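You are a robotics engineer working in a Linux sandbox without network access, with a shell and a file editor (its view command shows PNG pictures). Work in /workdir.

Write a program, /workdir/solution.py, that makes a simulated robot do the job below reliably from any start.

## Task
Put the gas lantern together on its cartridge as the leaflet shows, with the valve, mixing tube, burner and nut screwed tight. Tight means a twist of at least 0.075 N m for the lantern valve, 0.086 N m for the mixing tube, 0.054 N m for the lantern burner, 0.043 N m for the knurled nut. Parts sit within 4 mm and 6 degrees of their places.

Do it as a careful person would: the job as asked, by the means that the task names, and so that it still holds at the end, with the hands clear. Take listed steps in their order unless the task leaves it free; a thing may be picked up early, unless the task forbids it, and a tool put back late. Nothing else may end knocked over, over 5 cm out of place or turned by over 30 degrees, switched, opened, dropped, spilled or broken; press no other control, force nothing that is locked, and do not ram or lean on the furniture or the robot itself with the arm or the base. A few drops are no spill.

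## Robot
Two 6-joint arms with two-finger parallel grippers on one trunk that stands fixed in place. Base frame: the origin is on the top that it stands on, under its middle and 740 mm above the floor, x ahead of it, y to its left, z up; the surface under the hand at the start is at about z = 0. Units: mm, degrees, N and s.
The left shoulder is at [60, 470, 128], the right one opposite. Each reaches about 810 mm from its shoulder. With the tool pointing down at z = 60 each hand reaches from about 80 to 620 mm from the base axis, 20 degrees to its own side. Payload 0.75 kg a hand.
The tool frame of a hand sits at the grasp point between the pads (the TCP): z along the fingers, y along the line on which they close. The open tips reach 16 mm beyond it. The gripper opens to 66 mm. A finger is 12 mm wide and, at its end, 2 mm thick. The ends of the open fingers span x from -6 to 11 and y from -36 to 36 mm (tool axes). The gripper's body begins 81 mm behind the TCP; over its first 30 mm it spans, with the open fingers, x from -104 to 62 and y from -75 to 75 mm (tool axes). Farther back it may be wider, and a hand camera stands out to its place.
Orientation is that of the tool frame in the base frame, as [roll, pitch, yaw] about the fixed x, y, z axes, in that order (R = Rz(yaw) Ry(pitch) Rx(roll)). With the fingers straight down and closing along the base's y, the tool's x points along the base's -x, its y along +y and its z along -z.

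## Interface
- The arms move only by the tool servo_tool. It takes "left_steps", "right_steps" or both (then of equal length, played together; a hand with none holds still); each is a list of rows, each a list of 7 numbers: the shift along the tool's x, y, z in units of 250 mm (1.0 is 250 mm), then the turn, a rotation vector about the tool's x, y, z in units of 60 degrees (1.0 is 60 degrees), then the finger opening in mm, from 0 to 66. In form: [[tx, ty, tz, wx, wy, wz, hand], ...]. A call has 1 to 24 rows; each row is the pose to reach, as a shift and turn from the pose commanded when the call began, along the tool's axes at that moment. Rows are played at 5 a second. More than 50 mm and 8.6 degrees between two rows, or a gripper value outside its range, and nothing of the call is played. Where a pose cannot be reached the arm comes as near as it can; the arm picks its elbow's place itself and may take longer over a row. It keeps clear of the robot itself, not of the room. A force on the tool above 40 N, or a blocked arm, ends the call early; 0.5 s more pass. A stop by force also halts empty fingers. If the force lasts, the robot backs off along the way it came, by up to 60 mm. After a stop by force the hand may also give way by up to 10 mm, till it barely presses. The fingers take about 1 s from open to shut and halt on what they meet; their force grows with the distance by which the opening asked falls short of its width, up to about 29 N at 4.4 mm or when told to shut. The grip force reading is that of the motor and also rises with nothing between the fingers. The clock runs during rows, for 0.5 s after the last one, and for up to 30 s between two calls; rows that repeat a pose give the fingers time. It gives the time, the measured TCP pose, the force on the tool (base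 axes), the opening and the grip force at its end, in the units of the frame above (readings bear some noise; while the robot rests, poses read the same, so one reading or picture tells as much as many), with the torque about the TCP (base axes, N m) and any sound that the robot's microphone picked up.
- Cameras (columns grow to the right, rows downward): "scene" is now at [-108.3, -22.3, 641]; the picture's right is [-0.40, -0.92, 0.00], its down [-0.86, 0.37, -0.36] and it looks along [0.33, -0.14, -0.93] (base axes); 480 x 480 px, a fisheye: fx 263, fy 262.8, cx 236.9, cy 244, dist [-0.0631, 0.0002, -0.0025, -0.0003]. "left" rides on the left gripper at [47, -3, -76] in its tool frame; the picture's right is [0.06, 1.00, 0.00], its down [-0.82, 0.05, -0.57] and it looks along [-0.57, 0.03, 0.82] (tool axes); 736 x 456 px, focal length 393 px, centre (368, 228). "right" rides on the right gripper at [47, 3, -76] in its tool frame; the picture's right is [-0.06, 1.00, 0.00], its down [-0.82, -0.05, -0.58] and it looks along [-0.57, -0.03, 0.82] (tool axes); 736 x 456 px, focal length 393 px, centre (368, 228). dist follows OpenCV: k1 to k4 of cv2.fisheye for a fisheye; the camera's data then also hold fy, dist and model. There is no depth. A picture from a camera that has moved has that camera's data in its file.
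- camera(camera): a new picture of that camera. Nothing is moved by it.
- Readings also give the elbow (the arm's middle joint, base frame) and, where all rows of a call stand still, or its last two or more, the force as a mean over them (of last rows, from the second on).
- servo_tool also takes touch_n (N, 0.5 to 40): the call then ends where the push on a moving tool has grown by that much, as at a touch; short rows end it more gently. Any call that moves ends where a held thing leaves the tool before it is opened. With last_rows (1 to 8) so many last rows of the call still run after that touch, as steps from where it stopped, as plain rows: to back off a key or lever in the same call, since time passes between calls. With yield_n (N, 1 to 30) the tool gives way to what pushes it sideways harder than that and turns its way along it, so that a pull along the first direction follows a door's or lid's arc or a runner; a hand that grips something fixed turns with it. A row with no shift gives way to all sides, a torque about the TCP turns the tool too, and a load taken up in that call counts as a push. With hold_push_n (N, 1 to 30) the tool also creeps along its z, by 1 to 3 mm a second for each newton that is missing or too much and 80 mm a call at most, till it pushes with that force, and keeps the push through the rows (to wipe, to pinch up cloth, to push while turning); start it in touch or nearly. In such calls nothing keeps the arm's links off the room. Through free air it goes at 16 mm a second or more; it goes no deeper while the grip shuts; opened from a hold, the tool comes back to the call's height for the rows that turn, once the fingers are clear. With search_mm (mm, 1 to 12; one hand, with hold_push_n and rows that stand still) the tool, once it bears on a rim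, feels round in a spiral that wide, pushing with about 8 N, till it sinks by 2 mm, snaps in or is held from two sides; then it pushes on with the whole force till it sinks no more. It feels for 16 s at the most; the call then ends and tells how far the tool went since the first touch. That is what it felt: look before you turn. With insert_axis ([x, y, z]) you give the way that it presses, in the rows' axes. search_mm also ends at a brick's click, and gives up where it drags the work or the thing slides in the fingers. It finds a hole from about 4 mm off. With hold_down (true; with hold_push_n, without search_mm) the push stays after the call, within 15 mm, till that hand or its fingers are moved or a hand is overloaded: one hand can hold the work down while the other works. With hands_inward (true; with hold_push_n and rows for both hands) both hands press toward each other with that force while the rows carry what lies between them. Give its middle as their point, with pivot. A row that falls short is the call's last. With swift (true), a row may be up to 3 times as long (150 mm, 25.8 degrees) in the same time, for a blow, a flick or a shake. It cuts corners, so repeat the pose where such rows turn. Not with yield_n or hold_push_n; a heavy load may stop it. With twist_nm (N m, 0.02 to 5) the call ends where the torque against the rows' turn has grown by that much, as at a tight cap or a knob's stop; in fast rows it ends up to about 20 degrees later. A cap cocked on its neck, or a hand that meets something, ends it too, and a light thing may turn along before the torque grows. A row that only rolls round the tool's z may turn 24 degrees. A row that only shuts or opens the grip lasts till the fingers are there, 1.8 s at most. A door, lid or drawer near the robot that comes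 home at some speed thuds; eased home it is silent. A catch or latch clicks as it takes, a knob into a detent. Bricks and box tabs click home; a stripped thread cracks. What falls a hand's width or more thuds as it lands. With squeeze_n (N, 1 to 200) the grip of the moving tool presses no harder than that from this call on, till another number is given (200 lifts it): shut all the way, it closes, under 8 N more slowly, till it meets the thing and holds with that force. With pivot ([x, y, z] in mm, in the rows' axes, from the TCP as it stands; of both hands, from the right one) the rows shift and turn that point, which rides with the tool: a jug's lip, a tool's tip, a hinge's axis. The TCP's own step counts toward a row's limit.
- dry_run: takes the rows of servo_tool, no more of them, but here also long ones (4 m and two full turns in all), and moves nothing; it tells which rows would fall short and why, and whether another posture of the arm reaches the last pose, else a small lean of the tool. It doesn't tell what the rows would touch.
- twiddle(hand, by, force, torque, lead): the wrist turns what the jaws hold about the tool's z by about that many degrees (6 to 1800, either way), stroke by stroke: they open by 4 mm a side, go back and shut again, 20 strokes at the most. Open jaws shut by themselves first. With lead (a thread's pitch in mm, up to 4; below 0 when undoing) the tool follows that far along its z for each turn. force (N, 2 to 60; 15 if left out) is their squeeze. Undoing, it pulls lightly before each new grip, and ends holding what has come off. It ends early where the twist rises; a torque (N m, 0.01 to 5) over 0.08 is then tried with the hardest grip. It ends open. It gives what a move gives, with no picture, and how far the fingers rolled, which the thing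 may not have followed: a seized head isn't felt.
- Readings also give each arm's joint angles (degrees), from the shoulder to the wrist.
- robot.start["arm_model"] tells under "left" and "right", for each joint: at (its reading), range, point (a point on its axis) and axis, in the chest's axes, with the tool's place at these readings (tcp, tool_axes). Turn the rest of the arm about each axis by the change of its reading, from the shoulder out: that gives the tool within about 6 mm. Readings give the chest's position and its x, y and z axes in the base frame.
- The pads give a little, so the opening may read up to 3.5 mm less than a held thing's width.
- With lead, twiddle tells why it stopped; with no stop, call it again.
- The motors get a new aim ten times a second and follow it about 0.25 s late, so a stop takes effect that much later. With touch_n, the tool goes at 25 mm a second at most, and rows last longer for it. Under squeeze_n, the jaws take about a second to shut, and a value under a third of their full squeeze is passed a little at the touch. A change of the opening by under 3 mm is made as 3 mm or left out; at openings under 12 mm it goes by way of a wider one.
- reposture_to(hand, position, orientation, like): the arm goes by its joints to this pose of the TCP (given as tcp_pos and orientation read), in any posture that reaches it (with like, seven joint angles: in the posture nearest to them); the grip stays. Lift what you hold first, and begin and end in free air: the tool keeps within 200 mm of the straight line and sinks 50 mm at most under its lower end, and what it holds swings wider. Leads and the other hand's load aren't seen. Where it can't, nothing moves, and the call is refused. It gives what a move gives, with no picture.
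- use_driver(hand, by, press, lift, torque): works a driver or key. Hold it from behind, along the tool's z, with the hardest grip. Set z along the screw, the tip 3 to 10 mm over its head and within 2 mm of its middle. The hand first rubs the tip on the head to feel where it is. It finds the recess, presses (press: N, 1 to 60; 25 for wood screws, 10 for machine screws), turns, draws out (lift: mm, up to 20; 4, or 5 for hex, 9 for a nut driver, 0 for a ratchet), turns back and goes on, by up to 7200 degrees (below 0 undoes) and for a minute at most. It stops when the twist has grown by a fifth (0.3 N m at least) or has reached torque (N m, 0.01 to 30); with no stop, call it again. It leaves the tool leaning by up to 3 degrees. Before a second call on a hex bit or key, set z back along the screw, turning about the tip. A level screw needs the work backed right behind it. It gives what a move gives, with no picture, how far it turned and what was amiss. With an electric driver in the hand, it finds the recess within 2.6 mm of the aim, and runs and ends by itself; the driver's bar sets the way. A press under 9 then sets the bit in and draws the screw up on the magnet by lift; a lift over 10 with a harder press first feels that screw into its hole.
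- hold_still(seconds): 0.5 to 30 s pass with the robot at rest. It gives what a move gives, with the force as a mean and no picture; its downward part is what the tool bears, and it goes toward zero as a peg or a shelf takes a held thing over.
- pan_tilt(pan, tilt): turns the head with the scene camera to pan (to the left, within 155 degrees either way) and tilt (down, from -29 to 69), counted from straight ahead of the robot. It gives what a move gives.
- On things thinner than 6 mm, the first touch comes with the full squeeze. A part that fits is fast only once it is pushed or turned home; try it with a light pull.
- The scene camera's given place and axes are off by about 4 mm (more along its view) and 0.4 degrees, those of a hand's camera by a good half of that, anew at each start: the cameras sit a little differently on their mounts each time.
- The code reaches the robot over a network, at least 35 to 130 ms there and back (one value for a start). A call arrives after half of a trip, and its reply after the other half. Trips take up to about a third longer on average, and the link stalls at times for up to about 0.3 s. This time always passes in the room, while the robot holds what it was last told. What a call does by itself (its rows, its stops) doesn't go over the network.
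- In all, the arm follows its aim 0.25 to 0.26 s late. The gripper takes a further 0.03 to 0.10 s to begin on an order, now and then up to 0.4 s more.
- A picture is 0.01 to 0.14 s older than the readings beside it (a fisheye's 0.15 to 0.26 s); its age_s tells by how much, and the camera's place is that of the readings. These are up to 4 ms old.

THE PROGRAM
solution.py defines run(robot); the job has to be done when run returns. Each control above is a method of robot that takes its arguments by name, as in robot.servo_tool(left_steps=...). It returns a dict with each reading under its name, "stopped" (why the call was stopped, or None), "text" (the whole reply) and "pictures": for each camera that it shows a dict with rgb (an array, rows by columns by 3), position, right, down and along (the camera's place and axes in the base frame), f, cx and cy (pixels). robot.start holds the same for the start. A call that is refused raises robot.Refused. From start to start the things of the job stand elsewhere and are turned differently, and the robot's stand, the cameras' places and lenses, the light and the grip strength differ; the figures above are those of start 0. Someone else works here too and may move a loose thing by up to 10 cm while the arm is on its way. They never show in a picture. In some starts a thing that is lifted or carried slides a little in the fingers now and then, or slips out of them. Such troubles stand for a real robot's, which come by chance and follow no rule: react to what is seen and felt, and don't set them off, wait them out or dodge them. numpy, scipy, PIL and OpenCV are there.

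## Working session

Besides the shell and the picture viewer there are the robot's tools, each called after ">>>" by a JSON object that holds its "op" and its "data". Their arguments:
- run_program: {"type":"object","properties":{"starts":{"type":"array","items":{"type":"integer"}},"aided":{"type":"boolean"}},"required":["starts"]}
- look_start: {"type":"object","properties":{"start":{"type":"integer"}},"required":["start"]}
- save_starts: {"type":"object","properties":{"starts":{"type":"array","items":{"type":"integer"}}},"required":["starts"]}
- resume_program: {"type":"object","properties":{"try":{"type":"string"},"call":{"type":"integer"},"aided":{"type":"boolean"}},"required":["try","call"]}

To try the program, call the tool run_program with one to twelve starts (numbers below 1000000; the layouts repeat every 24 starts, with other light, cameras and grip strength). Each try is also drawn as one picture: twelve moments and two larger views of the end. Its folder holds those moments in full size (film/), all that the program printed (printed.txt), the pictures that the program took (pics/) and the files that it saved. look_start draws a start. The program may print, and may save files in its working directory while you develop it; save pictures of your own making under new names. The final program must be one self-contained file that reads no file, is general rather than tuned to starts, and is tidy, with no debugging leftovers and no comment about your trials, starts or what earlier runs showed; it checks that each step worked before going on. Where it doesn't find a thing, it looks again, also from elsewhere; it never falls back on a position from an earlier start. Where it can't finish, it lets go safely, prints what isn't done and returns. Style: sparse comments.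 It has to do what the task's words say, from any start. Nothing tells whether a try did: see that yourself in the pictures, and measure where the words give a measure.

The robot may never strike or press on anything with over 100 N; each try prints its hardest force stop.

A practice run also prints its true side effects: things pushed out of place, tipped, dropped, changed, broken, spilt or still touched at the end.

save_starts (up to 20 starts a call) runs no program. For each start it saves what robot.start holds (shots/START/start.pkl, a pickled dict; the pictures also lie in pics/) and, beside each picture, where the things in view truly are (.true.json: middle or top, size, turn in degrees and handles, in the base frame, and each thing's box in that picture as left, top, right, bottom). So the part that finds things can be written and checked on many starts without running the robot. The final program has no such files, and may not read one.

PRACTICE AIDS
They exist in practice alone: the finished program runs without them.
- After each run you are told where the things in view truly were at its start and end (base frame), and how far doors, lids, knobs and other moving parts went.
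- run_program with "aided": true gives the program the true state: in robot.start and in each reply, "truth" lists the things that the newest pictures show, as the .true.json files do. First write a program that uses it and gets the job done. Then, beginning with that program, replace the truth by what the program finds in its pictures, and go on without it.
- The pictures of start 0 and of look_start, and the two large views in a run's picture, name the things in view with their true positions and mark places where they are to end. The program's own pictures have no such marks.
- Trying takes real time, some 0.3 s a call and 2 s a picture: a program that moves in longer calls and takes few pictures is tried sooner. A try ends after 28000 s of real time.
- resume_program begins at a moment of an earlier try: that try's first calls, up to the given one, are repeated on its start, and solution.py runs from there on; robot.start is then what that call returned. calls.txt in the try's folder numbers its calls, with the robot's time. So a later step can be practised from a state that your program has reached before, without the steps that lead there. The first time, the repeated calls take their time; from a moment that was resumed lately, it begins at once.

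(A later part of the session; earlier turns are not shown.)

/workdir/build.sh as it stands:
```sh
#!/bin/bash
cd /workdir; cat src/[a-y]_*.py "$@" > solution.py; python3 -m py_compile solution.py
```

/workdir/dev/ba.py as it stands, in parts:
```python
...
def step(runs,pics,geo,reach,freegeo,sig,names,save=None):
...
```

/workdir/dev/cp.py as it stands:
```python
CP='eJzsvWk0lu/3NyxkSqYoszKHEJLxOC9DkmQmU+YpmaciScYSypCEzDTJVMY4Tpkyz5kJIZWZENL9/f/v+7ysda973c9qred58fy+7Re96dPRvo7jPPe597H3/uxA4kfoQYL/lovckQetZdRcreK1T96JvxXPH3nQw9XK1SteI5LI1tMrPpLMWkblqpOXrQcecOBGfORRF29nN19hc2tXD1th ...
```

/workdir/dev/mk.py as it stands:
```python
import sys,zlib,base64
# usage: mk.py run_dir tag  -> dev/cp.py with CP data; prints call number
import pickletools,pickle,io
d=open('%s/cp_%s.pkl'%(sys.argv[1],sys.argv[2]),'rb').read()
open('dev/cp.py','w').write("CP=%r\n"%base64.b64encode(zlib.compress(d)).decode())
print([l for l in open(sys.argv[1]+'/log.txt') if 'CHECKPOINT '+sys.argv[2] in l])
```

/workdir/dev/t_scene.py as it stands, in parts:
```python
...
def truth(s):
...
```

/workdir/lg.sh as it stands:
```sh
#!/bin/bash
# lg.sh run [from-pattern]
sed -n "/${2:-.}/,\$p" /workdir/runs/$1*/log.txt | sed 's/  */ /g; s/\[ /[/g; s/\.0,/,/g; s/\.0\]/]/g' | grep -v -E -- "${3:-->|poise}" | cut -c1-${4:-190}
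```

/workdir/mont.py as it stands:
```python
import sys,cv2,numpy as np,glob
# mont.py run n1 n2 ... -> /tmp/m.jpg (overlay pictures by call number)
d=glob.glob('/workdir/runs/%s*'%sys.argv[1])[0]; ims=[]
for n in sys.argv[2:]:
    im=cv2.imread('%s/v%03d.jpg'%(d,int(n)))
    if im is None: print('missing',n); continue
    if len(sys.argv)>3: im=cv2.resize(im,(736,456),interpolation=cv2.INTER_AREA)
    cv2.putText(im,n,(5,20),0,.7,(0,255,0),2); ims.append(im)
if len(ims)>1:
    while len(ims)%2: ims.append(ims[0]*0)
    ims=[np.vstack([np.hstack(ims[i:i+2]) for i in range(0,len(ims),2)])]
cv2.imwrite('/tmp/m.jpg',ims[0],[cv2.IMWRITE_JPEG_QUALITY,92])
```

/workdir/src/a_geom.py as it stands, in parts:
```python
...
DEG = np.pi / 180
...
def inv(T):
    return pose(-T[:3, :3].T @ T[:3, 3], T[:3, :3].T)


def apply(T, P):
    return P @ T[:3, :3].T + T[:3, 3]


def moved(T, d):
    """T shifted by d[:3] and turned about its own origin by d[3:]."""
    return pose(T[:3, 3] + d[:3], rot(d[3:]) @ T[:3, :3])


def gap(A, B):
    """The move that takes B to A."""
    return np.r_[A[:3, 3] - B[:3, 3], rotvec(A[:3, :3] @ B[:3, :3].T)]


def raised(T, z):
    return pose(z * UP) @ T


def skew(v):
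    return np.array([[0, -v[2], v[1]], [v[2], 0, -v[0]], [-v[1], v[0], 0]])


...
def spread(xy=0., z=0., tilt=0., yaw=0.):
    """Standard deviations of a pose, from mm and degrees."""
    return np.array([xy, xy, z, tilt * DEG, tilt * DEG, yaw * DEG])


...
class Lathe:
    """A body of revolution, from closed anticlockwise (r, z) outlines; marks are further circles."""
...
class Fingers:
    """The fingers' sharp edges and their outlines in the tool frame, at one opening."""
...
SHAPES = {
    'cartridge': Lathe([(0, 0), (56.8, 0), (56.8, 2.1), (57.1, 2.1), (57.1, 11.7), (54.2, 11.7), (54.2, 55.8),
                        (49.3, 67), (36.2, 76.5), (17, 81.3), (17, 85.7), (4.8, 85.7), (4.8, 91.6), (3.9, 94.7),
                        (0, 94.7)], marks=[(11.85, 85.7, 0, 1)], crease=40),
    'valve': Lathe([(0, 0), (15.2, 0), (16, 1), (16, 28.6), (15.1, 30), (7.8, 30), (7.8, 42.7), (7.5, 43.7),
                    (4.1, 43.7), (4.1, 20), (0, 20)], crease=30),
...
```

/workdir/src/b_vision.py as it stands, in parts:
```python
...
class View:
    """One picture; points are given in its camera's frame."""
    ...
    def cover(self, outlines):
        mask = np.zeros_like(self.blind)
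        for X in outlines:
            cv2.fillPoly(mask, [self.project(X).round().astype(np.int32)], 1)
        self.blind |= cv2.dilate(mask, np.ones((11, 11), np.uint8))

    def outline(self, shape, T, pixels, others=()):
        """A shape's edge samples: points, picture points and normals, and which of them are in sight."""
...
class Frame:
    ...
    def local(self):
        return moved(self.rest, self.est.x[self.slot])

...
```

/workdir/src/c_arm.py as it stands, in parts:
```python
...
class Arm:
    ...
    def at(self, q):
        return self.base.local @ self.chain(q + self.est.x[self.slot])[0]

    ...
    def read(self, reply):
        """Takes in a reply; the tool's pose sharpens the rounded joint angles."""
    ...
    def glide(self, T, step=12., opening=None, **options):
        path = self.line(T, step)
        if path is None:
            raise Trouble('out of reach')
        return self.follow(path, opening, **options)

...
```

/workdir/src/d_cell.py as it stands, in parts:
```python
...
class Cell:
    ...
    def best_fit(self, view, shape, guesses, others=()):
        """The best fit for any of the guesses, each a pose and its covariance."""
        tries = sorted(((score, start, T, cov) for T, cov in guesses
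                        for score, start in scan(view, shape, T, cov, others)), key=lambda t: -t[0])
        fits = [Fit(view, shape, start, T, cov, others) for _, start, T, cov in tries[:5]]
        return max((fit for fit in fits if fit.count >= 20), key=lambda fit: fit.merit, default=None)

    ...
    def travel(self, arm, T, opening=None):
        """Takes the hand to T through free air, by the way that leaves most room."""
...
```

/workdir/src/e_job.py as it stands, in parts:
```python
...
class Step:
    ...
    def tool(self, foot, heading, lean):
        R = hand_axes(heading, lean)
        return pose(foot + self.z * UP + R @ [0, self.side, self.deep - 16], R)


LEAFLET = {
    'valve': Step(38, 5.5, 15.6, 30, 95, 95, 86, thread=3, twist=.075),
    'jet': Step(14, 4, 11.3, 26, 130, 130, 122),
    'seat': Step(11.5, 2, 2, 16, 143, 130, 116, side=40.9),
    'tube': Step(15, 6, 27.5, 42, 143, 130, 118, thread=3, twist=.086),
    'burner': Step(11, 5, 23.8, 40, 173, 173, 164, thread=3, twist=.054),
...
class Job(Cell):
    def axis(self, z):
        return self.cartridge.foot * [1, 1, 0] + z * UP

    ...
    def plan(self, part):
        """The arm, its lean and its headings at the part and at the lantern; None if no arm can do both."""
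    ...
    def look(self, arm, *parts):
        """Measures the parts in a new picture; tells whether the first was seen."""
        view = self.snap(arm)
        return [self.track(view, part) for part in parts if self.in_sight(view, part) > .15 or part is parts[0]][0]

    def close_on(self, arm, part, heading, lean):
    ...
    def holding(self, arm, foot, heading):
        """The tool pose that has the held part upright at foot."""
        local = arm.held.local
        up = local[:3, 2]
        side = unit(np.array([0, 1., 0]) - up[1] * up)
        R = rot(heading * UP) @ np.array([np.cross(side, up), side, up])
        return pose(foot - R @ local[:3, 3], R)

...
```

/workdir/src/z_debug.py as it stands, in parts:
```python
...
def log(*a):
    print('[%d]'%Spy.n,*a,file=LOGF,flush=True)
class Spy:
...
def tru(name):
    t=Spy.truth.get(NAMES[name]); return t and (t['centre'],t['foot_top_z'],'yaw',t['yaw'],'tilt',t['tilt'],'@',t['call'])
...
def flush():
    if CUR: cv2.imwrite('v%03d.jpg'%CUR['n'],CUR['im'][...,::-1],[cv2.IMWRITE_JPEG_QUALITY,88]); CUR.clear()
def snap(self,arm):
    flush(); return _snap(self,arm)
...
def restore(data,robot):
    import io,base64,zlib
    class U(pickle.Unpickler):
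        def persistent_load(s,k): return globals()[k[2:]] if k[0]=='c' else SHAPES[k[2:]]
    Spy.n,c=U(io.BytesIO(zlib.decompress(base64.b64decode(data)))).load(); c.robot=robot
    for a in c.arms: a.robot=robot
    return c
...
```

View /tmp/m.jpg

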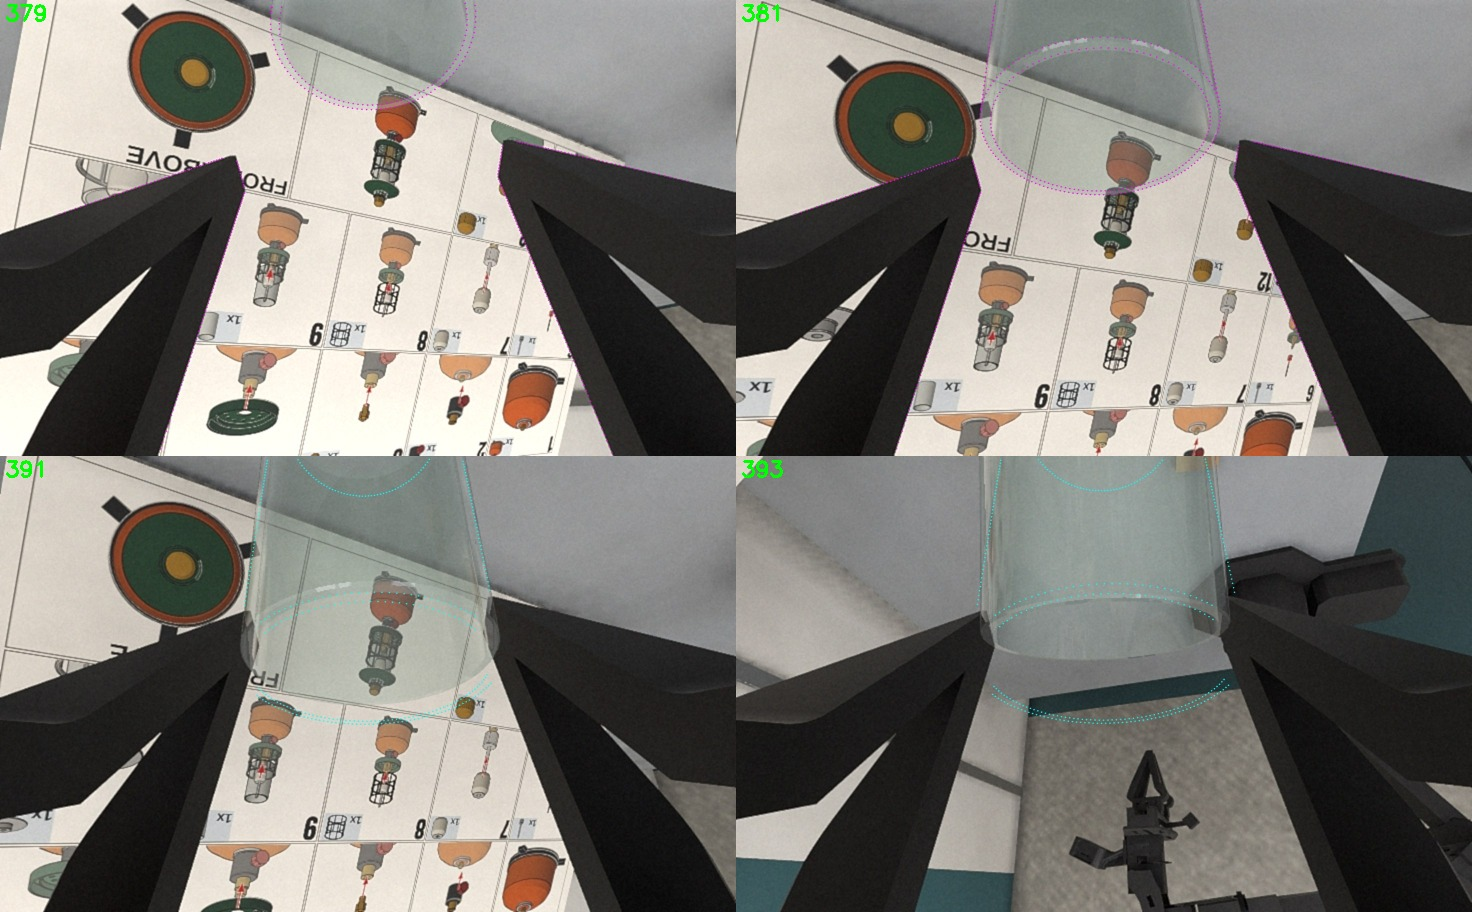

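```bash
cd /workdir && python3 dev/mk.py runs/017_start21 guard && cat > dev/x5.py <<'E'
def run(robot):
    robot=Spy(robot)
    try:
        c=restore(CP,robot)
        part=c.parts['globe']; step=LEAFLET['globe']
        arm,lean,here,there=c.plan(part)
        def T(tag):
            v=c.snap(arm); cv2.imwrite('w%03d.jpg'%Spy.n,v.rgb[...,::-1])
            S=arm.tool.T
            log(tag,tru('globe'),'est foot',part.foot,'tool',S[:3,3],'z',S[:3,2],'w',arm.width,arm.reply[arm.side+'_gripper_force'])
        c.travel(arm,raised(step.tool(part.foot,here,lean),60),66)
        for z in (27,5):
            c.look(arm,part); arm.glide(raised(step.tool(part.foot,here,lean),z),8)
        T('before')
        c.close_on(arm,part,here,lean); T('closed')
        arm.glide(raised(arm.at(arm.q),10)); T('up10')
        arm.glide(raised(arm.at(arm.q),30)); T('up40')
        robot.hold_still(seconds=3); T('wait')
        for k in range(4):
            arm.glide(raised(arm.at(arm.q),58)); T('up')
        robot.hold_still(seconds=3); T('wait')
        G=c.holding(arm,c.axis(275),there)
        for k in (3,2,1):
            S=arm.at(arm.q); arm.glide(moved(S,gap(G,S)/k)); T('over')
        robot.hold_still(seconds=3); T('wait')
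        log(Spy.truth['glass globe'])
    finally: flush()
E
./build.sh src/z_debug.py dev/cp.py dev/x5.py
```

```text
['[357] CHECKPOINT guard_held\n', '[376] CHECKPOINT guard\n']
```

>>> {"op": "resume_program", "data": {"try": "runs/017_start21", "call": 376, "aided": true}}

```text
start 21: the program ran to its end; ended at 835 s after 39 calls; force stops 0; side effects: lan globe is still touched; picture: runs/018_start21/film.png
truly, at the start (base frame, mm): globe seat middle [80.0, 293.0, 8.0], turned -64.0 degrees; mesh mantle middle [295.0, 290.0, 15.0], turned -59.0 degrees; wire guard middle [263.0, -171.0, 36.0], turned -87.0 degrees; glass globe middle [281.0, -306.0, 50.0], turned -86.0 degrees; heat shield middle [175.0, -139.0, 7.0], turned -90.0 degrees; lantern hood middle [55.0, -270.0, 13.0], turned -95.0 degrees; lantern valve middle [55.0, 177.0, 22.0], turned -71.0 degrees; mixing tube middle [281.0, 71.0, 28.0], turned -99.0 degrees; lantern burner middle [383.0, 183.0, 47.0], turned -107.0 degrees; knurled nut middle [149.0, -241.0, 10.0], turned -85.0 degrees; lantern leaflet middle [447.0, -197.0, 133.0], turned -84.0 degrees; gas cartridge middle [178.0, 0.0, 48.0], turned -90.0 degrees; jet holder middle [128.0, 188.0, 6.0], turned -99.0 degrees
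truly, at the end (base frame, mm): globe seat middle [171.0, -1.0, 124.0], turned -64.0 degrees; mesh mantle middle [295.0, 290.0, 15.0], turned -59.0 degrees; wire guard middle [263.0, -171.0, 36.0], turned -87.0 degrees; glass globe middle [173.0, -3.0, 325.0], turned -46.0 degrees; heat shield middle [175.0, -139.0, 7.0], turned -90.0 degrees; lantern hood middle [55.0, -270.0, 13.0], turned -95.0 degrees; mixing tube middle [171.0, -2.0, 147.0], turned 161.0 degrees; lantern burner middle [384.0, 182.0, 47.0], turned -107.0 degrees; knurled nut middle [149.0, -241.0, 10.0], turned -85.0 degrees; gas cartridge middle [180.0, -2.0, 48.0], turned -90.0 degrees; lantern leaflet middle [447.0, -197.0, 133.0], turned -84.0 degrees; jet holder middle [128.0, 189.0, 6.0], turned -99.0 degrees
```

```bash
cd /workdir && ./lg.sh 018 . "poise|fit|->" 300; python3 - <<'E'
import cv2,glob,numpy as np
fs=sorted(glob.glob('/workdir/runs/018_start21/w*.jpg')); print(fs)
ims=[cv2.resize(cv2.imread(f),(490,304),interpolation=cv2.INTER_AREA) for f in fs]
for f,im in zip(fs,ims): cv2.putText(im,f[-7:-4],(5,20),0,.7,(0,255,0),2)
while len(ims)%3: ims.append(ims[0]*0)
cv2.imwrite('/tmp/m.jpg',np.vstack([np.hstack(ims[i:i+3]) for i in range(0,len(ims),3)]))
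E
```

```text
[376] plan globe 39.62523225354951 ('right', array([30. , 36.47, 76.39]))
[383] before ([281, -306, 50], [0, 100], 'yaw', -86, 'tilt', 0, '@', 383) est foot [283.45 -305.07 -0. ] tool [280.34 -307.46 102.24] z [0.4 0.29 -0.87] w 65.9 0.0
[388] sunk [-1.55 -0.11 0.47 -0. -0. -0. ]
[390] width 58.6
[391] closed ([280, -305, 50], [0, 100], 'yaw', -86, 'tilt', 0, '@', 391) est foot [282.64 -303.97 0. ] tool [278.34 -307.37 96.37] z [0.4 0.3 -0.86] w 58.6 11.3
[393] up10 ([279, -306, 58], [7, 108], 'yaw', -86, 'tilt', 0, '@', 393) est foot [281.22 -305.66 7.56] tool [277.01 -308.55 103.94] z [0.4 0.29 -0.87] w 58.6 11.0
[395] up40 ([278, -307, 86], [36, 136], 'yaw', -86, 'tilt', 0, '@', 395) est foot [280.39 -306.64 35.99] tool [276.26 -309.36 132.38] z [0.4 0.29 -0.87] w 58.6 11.4
[397] wait ([279, -307, 88], [37, 138], 'yaw', -86, 'tilt', 0, '@', 397) est foot [280.39 -306.64 35.99] tool [276.26 -309.36 132.38] z [0.4 0.29 -0.87] w 58.6 11.4
[399] up ([278, -307, 142], [92, 193], 'yaw', -86, 'tilt', 0, '@', 399) est foot [280. -306.29 92.01] tool [275.91 -309.06 188.4 ] z [0.4 0.29 -0.87] w 58.6 11.6
[401] up ([277, -307, 199], [149, 249], 'yaw', -87, 'tilt', 0, '@', 401) est foot [279.35 -306. 149.23] tool [275.41 -308.93 245.63] z [0.4 0.29 -0.87] w 58.6 11.4
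[403] up ([277, -305, 258], [207, 308], 'yaw', -87, 'tilt', 0, '@', 403) est foot [279.47 -304.26 207.58] tool [275.65 -307.3 303.98] z [0.4 0.29 -0.87] w 58.6 11.3
[405] up ([277, -304, 316], [265, 366], 'yaw', -87, 'tilt', 0, '@', 405) est foot [278.93 -303.09 265.61] tool [275.11 -306.2 362.01] z [0.4 0.29 -0.87] w 58.6 11.6
[407] wait ([277, -304, 317], [266, 367], 'yaw', -87, 'tilt', 0, '@', 407) est foot [278.93 -303.09 265.61] tool [275.11 -306.2 362.01] z [0.4 0.29 -0.87] w 58.6 11.6
[409] over ([240, -205, 318], [268, 369], 'yaw', -73, 'tilt', 1, '@', 409) est foot [242.84 -204.35 268.47] tool [239.8 -207.69 364.89] z [0.32 0.37 -0.87] w 58.6 11.4
[411] over ([205, -103, 322], [271, 372], 'yaw', -60, 'tilt', 1, '@', 411) est foot [207.21 -102.66 271.44] tool [205.24 -106.4 367.87] z [0.23 0.44 -0.87] w 58.6 11.6
[413] over ([173, -3, 324], [274, 375], 'yaw', -46, 'tilt', 1, '@', 413) est foot [175.41 -2.64 274.18] tool [173.58 -7.17 370.57] z [0.12 0.48 -0.87] w 58.6 11.8
[415] wait ([173, -3, 325], [275, 375], 'yaw', -46, 'tilt', 1, '@', 415) est foot [175.41 -2.64 274.18] tool [173.58 -7.17 370.57] z [0.12 0.48 -0.87] w 58.6 11.8
[415] {'name': 'glass globe', 'centre': [173, -3, 325], 'size': [60, 60, 100], 'yaw': -46, 'tilt': 1, 'foot_top_z': [275, 375], 'call': 415}
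['/workdir/runs/018_start21/w383.jpg', '/workdir/runs/018_start21/w391.jpg', '/workdir/runs/018_start21/w393.jpg', '/workdir/runs/018_start21/w395.jpg', '/workdir/runs/018_start21/w397.jpg', '/workdir/runs/018_start21/w399.jpg', '/workdir/runs/018_start21/w401.jpg', '/workdir/runs/018_start21/w403.jpg', '/workdir/runs/018_start21/w405.jpg', '/workdir/runs/018_start21/w407.jpg', '/workdir/runs/018_start21/w409.jpg', '/workdir/runs/018_start21/w411.jpg', '/workdir/runs/018_start21/w413.jpg', '/workdir/runs/018_start21/w415.jpg']
```

View /tmp/m.jpg

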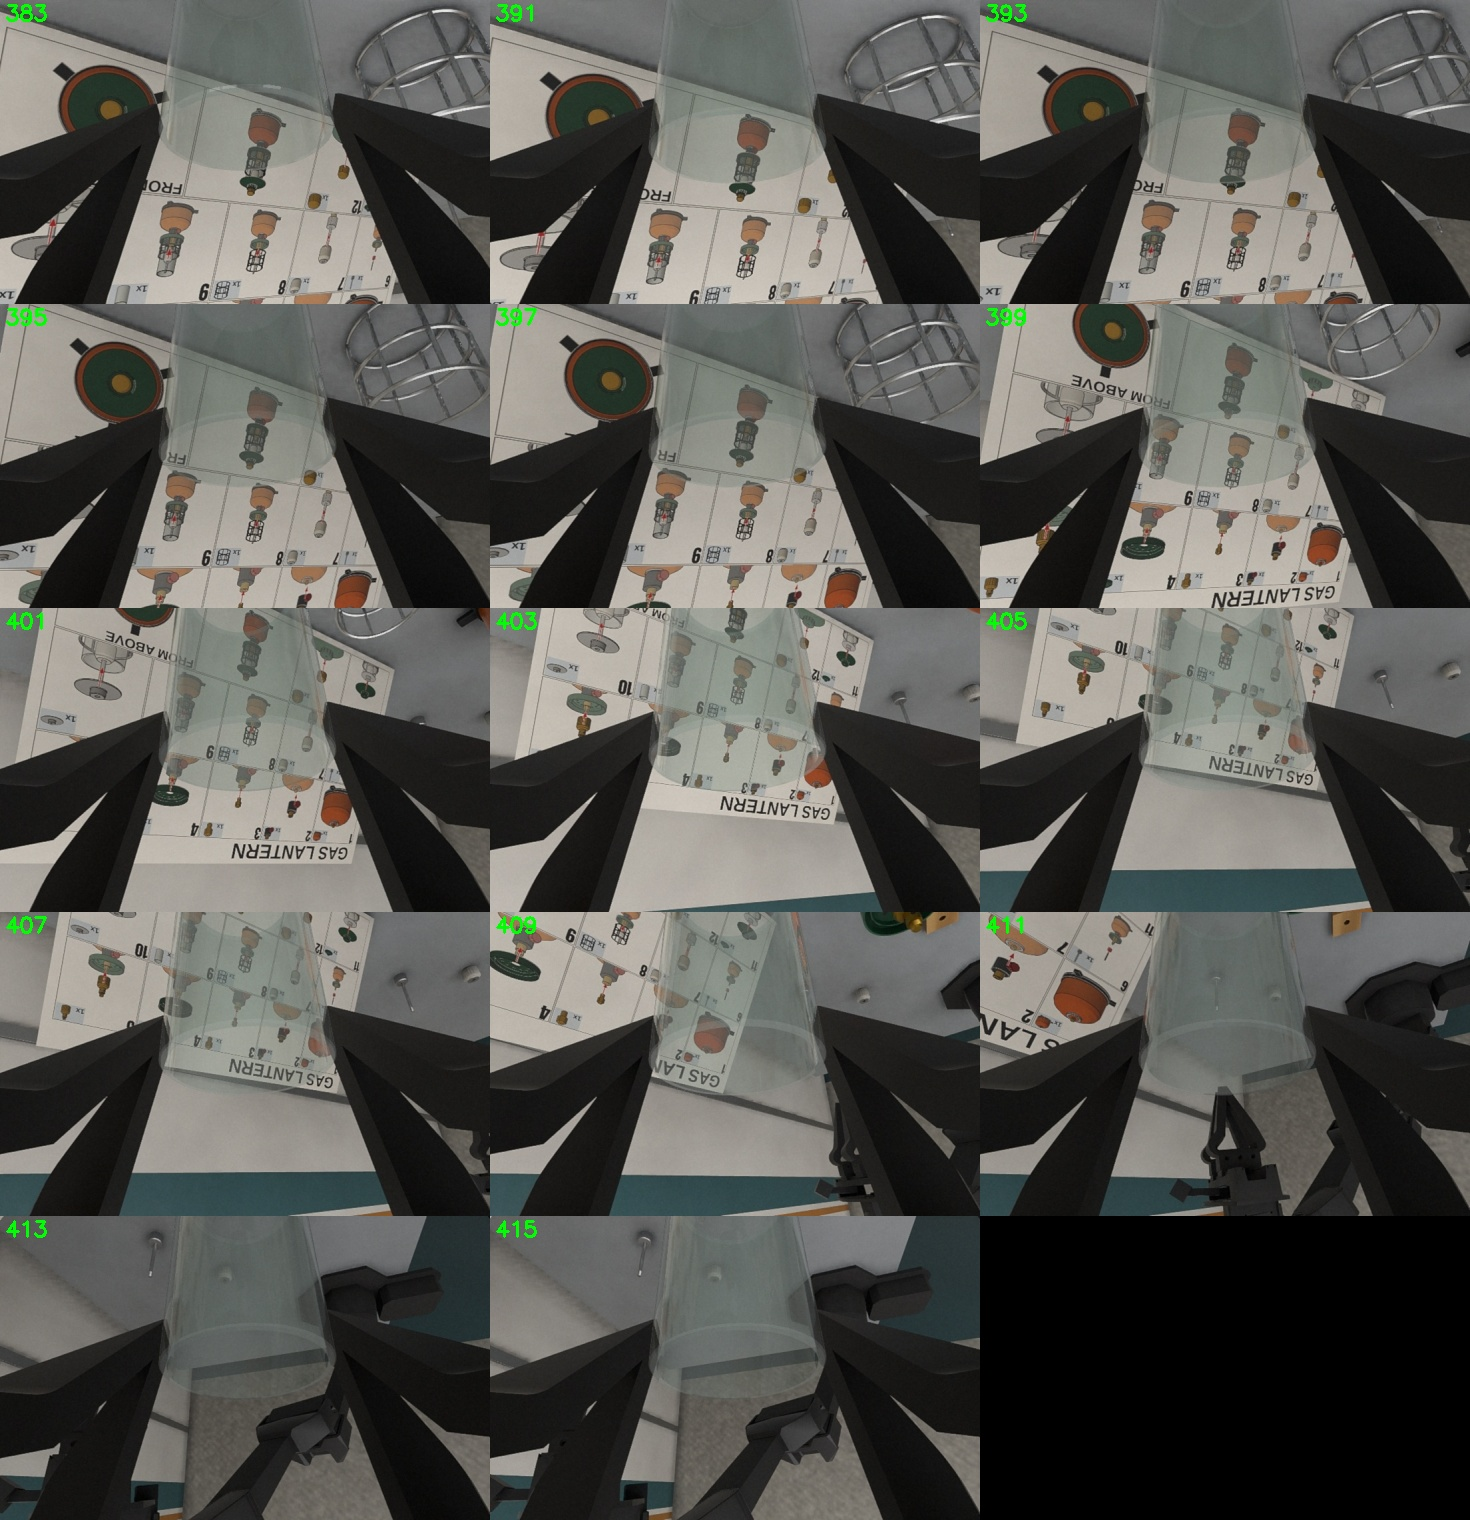

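```bash
cd /workdir && cat > dev/off.py <<'E'
import sys,os,glob,json,zlib,base64
os.chdir('/tmp')
exec(''.join(open(f).read() for f in sorted(glob.glob('/workdir/src/[a-y]_*.py')))+open('/workdir/src/z_debug.py').read())
def rdir(n): return glob.glob('/workdir/runs/%s*'%n)[0]
def load(n,tag): return restore(base64.b64encode(zlib.compress(open(rdir(n)+'/cp_%s.pkl'%tag,'rb').read())),None)
def pic(f):
    j=json.load(open(f[:-4]+'.json')); j['rgb']=cv2.imread(f)[...,::-1]; return j
E
cat > dev/t1.py <<'E'
exec(open('/workdir/dev/off.py').read())
c=load('017','globe_held'); arm=c.arms[1]; part=arm.held
def follow(path,opening=None,**k):
    for a,b in zip([arm.q]+path,path):
        print('leg')
        for q in np.linspace(a,b,9)[1:]:
            f=(arm.at(q)@part.local)[:3,3]; print(f,np.linalg.norm((f-c.axis(0))[:2]))
arm.follow=follow
c.travel(arm,c.holding(arm,c.axis(268),76.39*DEG))
print(json.load(open(rdir('017')+'/pics/444_right.json')))
E
python3 dev/t1.py; python3 mont.py 017 357 359 366 376
```

```text
leg
[ 289.51 -298.77   59.5 ] 319.65401227113153
[ 293.13 -296.08   81.72] 318.49273330863815
[ 295.32 -294.46  104.29] 317.8237393346378
[ 296.06 -293.92  127.1 ] 317.60747733710605
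[ 295.35 -294.46  150.  ] 317.8295521108639
[ 293.18 -296.07  172.84] 318.50189481674886
[ 289.56 -298.76  195.48] 319.6624624193041
[ 284.49 -302.51  217.79] 321.373449384162
leg
[ 287.98 -268.12  233.95] 290.69173454999407
[ 287.52 -231.54  247.39] 257.2662980224626
[ 282.56 -193.37  258.04] 221.209157968645
[ 272.66 -154.34  265.85] 182.67563870763212
[ 257.5  -115.24  270.82] 141.8601861184905
[236.91 -76.95 272.95] 98.99221959539143
[210.86 -40.38 272.28] 54.332023264701796
[179.51  -6.47 268.85] 8.166684193633696
leg
[178.77  -5.77 268.75] 7.148774665264127
[178.03  -5.07 268.65] 6.130303646170402
[177.29  -4.37 268.54] 5.111274865242178
[176.54  -3.68 268.43] 4.091692488806683
[175.79  -2.98 268.32] 3.071561840907237
[175.04  -2.29 268.21] 2.0508922761382764
[174.29  -1.6  268.1 ] 1.029717156124862
[173.54  -0.91 267.99] 0.017629671840585906
{'position': [158.8, -83.8, 414.0], 'right': [-0.9687, 0.2477, -0.0165], 'down': [0.1096, 0.4866, 0.8667], 'along': [0.2227, 0.8378, -0.4985], 'f': 392.8, 'cx': 368.0, 'cy': 228.0, 'age_s': 0.121}
```

View /tmp/m.jpg

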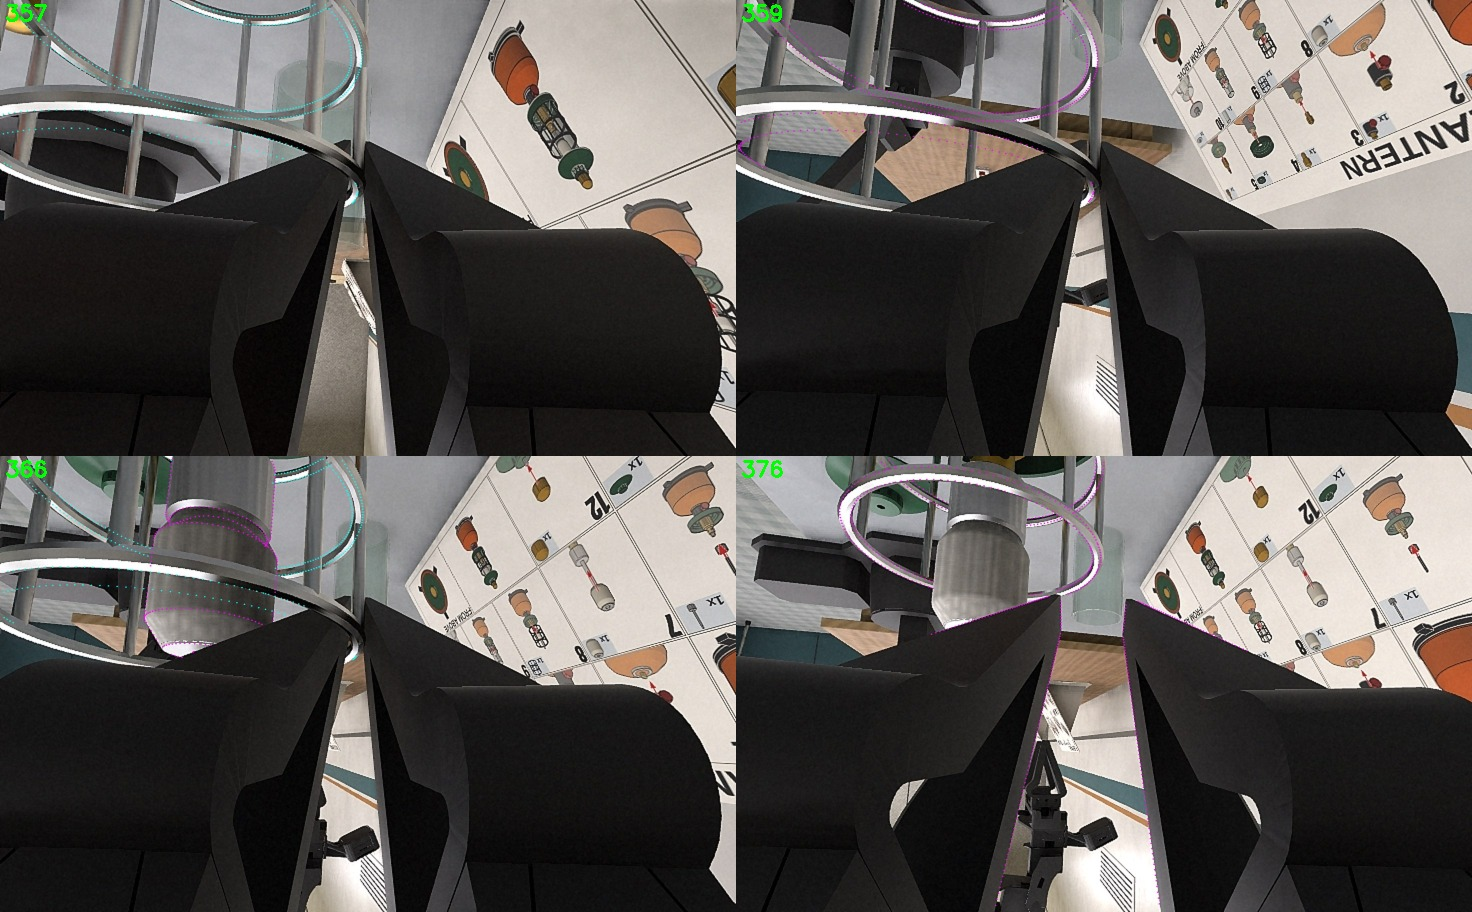

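```bash
cd /workdir && ls runs/017_start21/pics/*.png | tail -18 | xargs -n1 basename | tr '\n' ' '; cat > dev/t2.py <<'E'
exec(open('/workdir/dev/off.py').read())
c=load('017','guard_held'); arm=c.arms[0]; part=arm.held
def sq(r0,r1,z0,z1): return [(r0,z0),(r1,z0),(r1,z1),(r0,z1)]
T0=inv(arm.eye.local)@part.local
print(part.local)
def mkview(f,w):
    v=View(pic(rdir('017')+'/pics/'+f)); v.cover([apply(inv(arm.eye.local),o) for o in Fingers(w).outlines]); return v
vs=[mkview(f,3.2) for f in ('406_left.png','409_left.png','416_left.png')]
ims=[]
for nm,sh in (('wire',SHAPES['guard']),('sq',Lathe(sq(35,37.6,0,3),sq(35,37.6,35,38),sq(35,37.6,69,72))),('sq2',Lathe(sq(35,37.5,0,2.5),sq(35,37.5,34.75,37.25),sq(35,37.5,69.5,72)))):
  for v in vs:
    # pivot about grip
    piv=apply(inv(arm.eye.local),np.array([0,0,12.])); L=np.eye(6); L[:3,3:]=-skew(T0[:3,3]-piv)
    cov=L@np.diag(spread(2,2,4,4)**2)@L.T
    fit=c.best_fit(v,sh,[(T0,cov)])
    S=arm.eye.local@fit.T; print(nm,fit.tag,S[:3,3],np.degrees(np.arcsin(S[:3,2])))
    im=cv2.resize(v.rgb,None,fx=2,fy=2,interpolation=cv2.INTER_CUBIC)
    X,u,_,seen=v.outline(sh,fit.T,4)
    for x in (u[seen]+.5)*2-.5: cv2.circle(im,(int(x[0]*8),int(x[1]*8)),7,(255,0,255),-1,cv2.LINE_AA,3)
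    ims.append(im[:460,:800])
cv2.imwrite('/tmp/m.jpg',np.vstack([np.hstack(ims[i:i+2]) for i in (0,3,6)])[...,::-1])
E
python3 dev/t2.py
```

```text
381_left.png 393_left.png 396_left.png 398_left.png 406_left.png 409_left.png 416_left.png 426_left.png 430_right.png 432_right.png 442_right.png 444_right.png 450_right.png 457_right.png 464_right.png 469_right.png 476_right.png 481_right.png [[ -0.02   0.69  -0.72  51.13]
 [  1.     0.05   0.02 -38.51]
 [  0.05  -0.72  -0.69  53.04]
 [  0.     0.     0.     1.  ]]
wire guard score 0.47 n 500 share 0.36 d 131 (0.7s) [ 51.98 -36.71  49.93] [-45.29   1.01 -44.69]
wire guard score 0.39 n 449 share 0.36 d 140 (0.6s) [ 50.99 -40.07  57.97] [-44.76   1.49 -45.2 ]
wire guard score 0.37 n 411 share 0.31 d 132 (0.6s) [ 52.06 -37.69  50.52] [-43.35   2.01 -46.58]
sq fingers score 0.35 n 748 share 0.39 d 138 (0.4s) [ 48.63 -39.31  56.39] [-45.98   0.54 -44.01]
sq fingers score 0.36 n 739 share 0.36 d 131 (0.5s) [ 51.58 -36.46  49.64] [-46.05   0.22 -43.95]
sq fingers score 0.30 n 632 share 0.35 d 138 (0.5s) [ 47.95 -39.49  55.72] [-41.89   2.09 -48.03]
sq2 fingers score 0.44 n 673 share 0.34 d 133 (0.5s) [ 51.73 -36.65  51.77] [-44.65   1.09 -45.33]
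sq2 fingers score 0.46 n 676 share 0.34 d 133 (0.5s) [ 51.58 -36.76  51.68] [-44.52   1.22 -45.45]
sq2 fingers score 0.36 n 591 share 0.30 d 130 (0.5s) [ 52.36 -38.52  47.97] [-42.31   3.3  -47.5 ]
```

View /tmp/m.jpg

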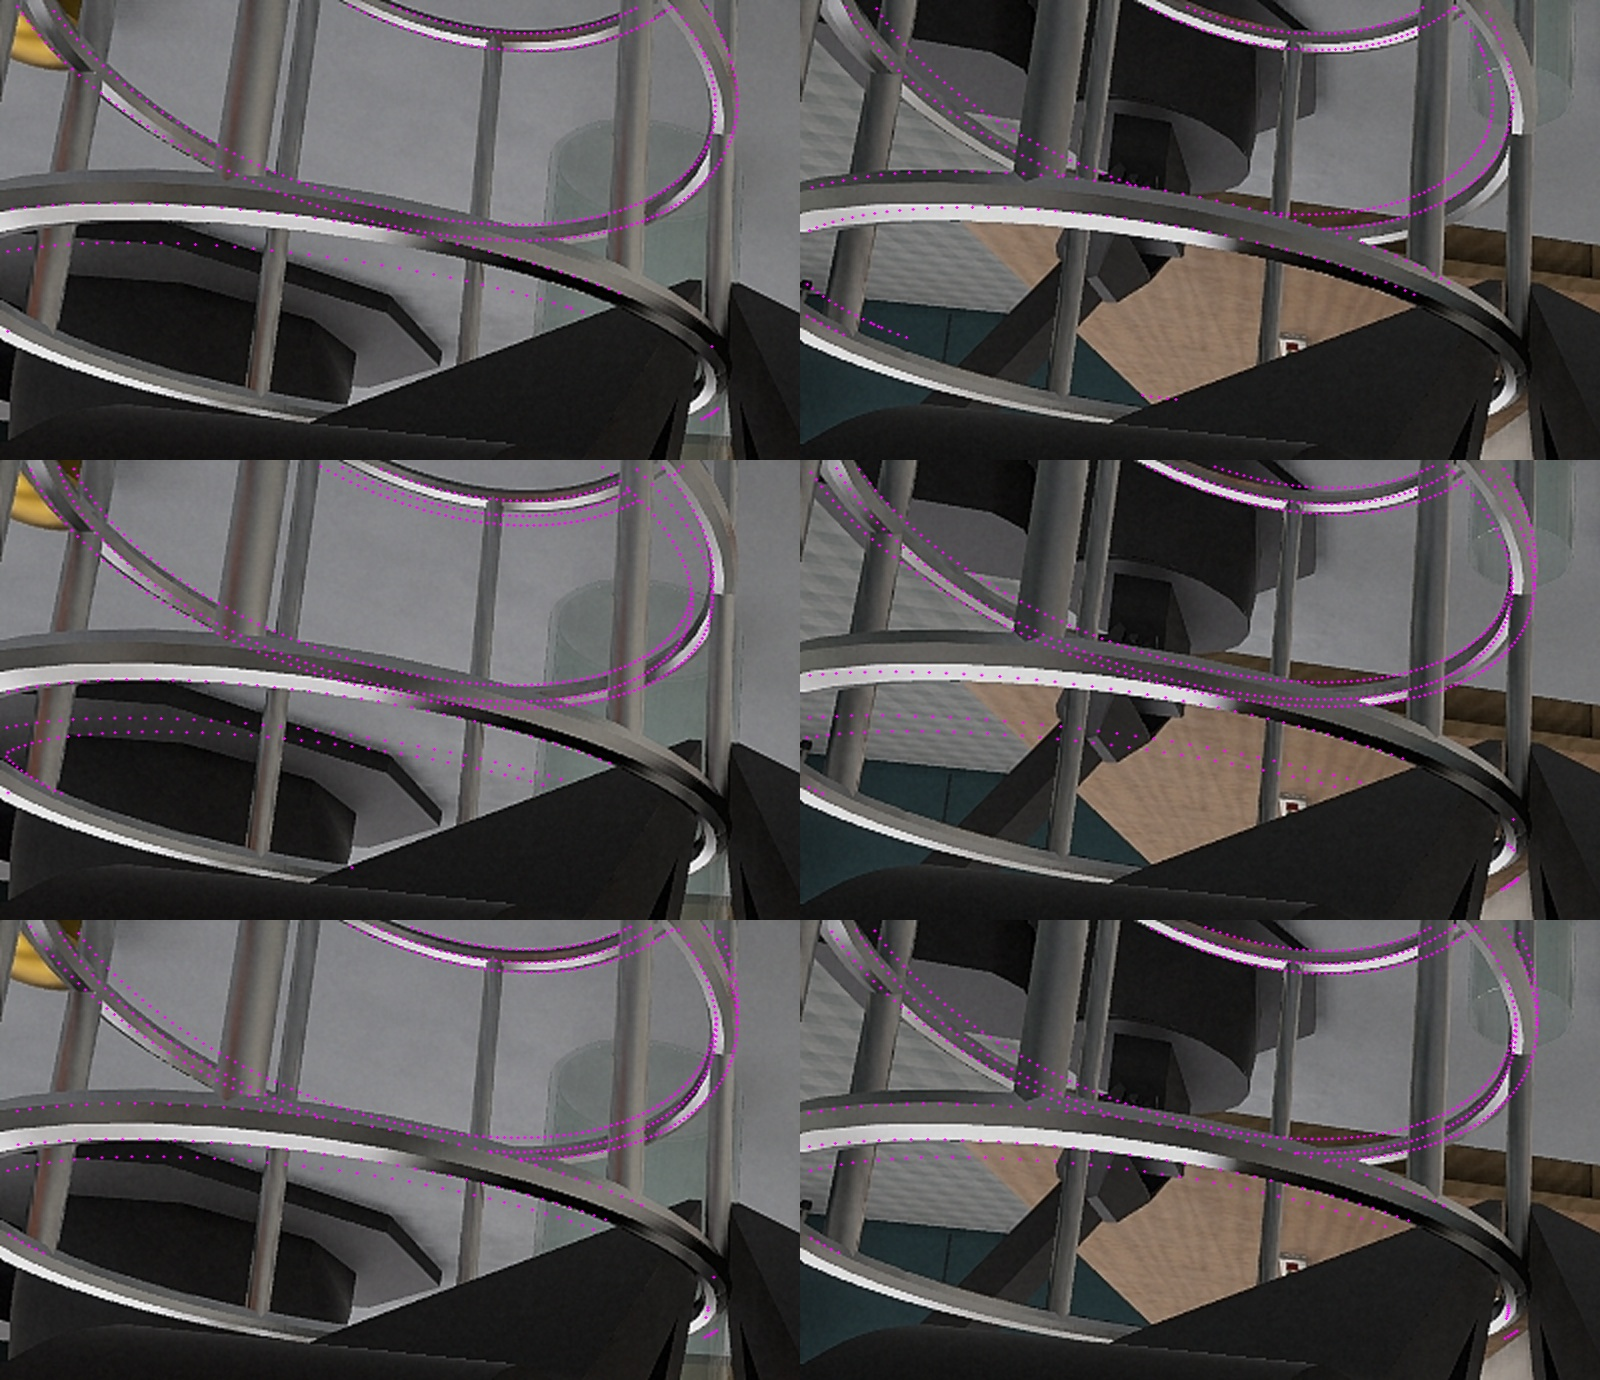

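```bash
cd /workdir && cat > dev/t2.py <<'E'
exec(open('/workdir/dev/off.py').read())
c=load('017','guard_held'); arm=c.arms[0]; part=arm.held
def sq(r0,r1,z0,z1): return [(r0,z0),(r1,z0),(r1,z1),(r0,z1)]
T0=inv(arm.eye.local)@part.local
def mkview(f,w,k):
    p=pic(rdir('017')+'/pics/'+f); p['rgb']=cv2.resize(p['rgb'],None,fx=1/k,fy=1/k,interpolation=cv2.INTER_AREA); p['f']/=k; p['cx']/=k; p['cy']/=k
    v=View(p); v.cover([apply(inv(arm.eye.local),o) for o in Fingers(w).outlines]); return v
fs=('406_left.png','409_left.png','416_left.png')
ims=[]
for nm,sh,k in (('wire',SHAPES['guard'],2),('wire',SHAPES['guard'],4),('sq2',Lathe(sq(35,37.5,0,2.5),sq(35,37.5,34.75,37.25),sq(35,37.5,69.5,72)),2)):
  for f in fs:
    v=mkview(f,3.2,k)
    piv=apply(inv(arm.eye.local),np.array([0,0,12.])); L=np.eye(6); L[:3,3:]=-skew(T0[:3,3]-piv)
    cov=L@np.diag(spread(2,2,4,4)**2)@L.T
    fit=c.best_fit(v,sh,[(T0,cov)])
    S=arm.eye.local@fit.T; print(nm,fit.tag,S[:3,3],np.degrees(np.arcsin(S[:3,2])))
    v=mkview(f,3.2,1)
    im=cv2.resize(v.rgb,None,fx=2,fy=2,interpolation=cv2.INTER_CUBIC)
    X,u,_,seen=v.outline(sh,fit.T,4)
    for x in (u[seen]+.5)*2-.5: cv2.circle(im,(int(x[0]*8),int(x[1]*8)),7,(255,0,255),-1,cv2.LINE_AA,3)
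    ims.append(im[:460,:800])
cv2.imwrite('/tmp/m.jpg',np.vstack([np.hstack(ims[i:i+2]) for i in (0,3,6)])[...,::-1])
E
python3 dev/t2.py
```

```text
wire guard score 0.54 n 214 share 0.31 d 132 (0.4s) [ 52.33 -37.08  50.56] [-44.53   1.31 -45.44]
wire guard score 0.51 n 198 share 0.31 d 135 (0.4s) [ 50.95 -37.42  53.59] [-43.32   1.3  -46.65]
wire guard score 0.42 n 224 share 0.38 d 142 (0.4s) [ 48.03 -38.46  60.93] [-43.38   1.39 -46.59]
wire guard score 0.61 n 92 share 0.30 d 136 (0.1s) [ 51.02 -38.1   54.33] [-43.62   0.65 -46.37]
wire guard score 0.51 n 99 share 0.31 d 135 (0.1s) [ 50.5  -39.25  53.19] [-44.53   2.99 -45.32]
wire guard score 0.39 n 109 share 0.37 d 143 (0.1s) [ 42.17 -43.28  59.85] [-40.3    3.85 -49.44]
sq2 fingers score 0.55 n 280 share 0.29 d 132 (0.4s) [ 52.35 -37.33  50.37] [-43.91   1.73 -46.04]
sq2 fingers score 0.56 n 281 share 0.29 d 132 (0.4s) [ 52.21 -37.47  50.49] [-43.84   1.86 -46.1 ]
sq2 fingers score 0.39 n 323 share 0.36 d 140 (0.4s) [ 47.49 -38.57  58.4 ] [-42.43   3.22 -47.38]
```

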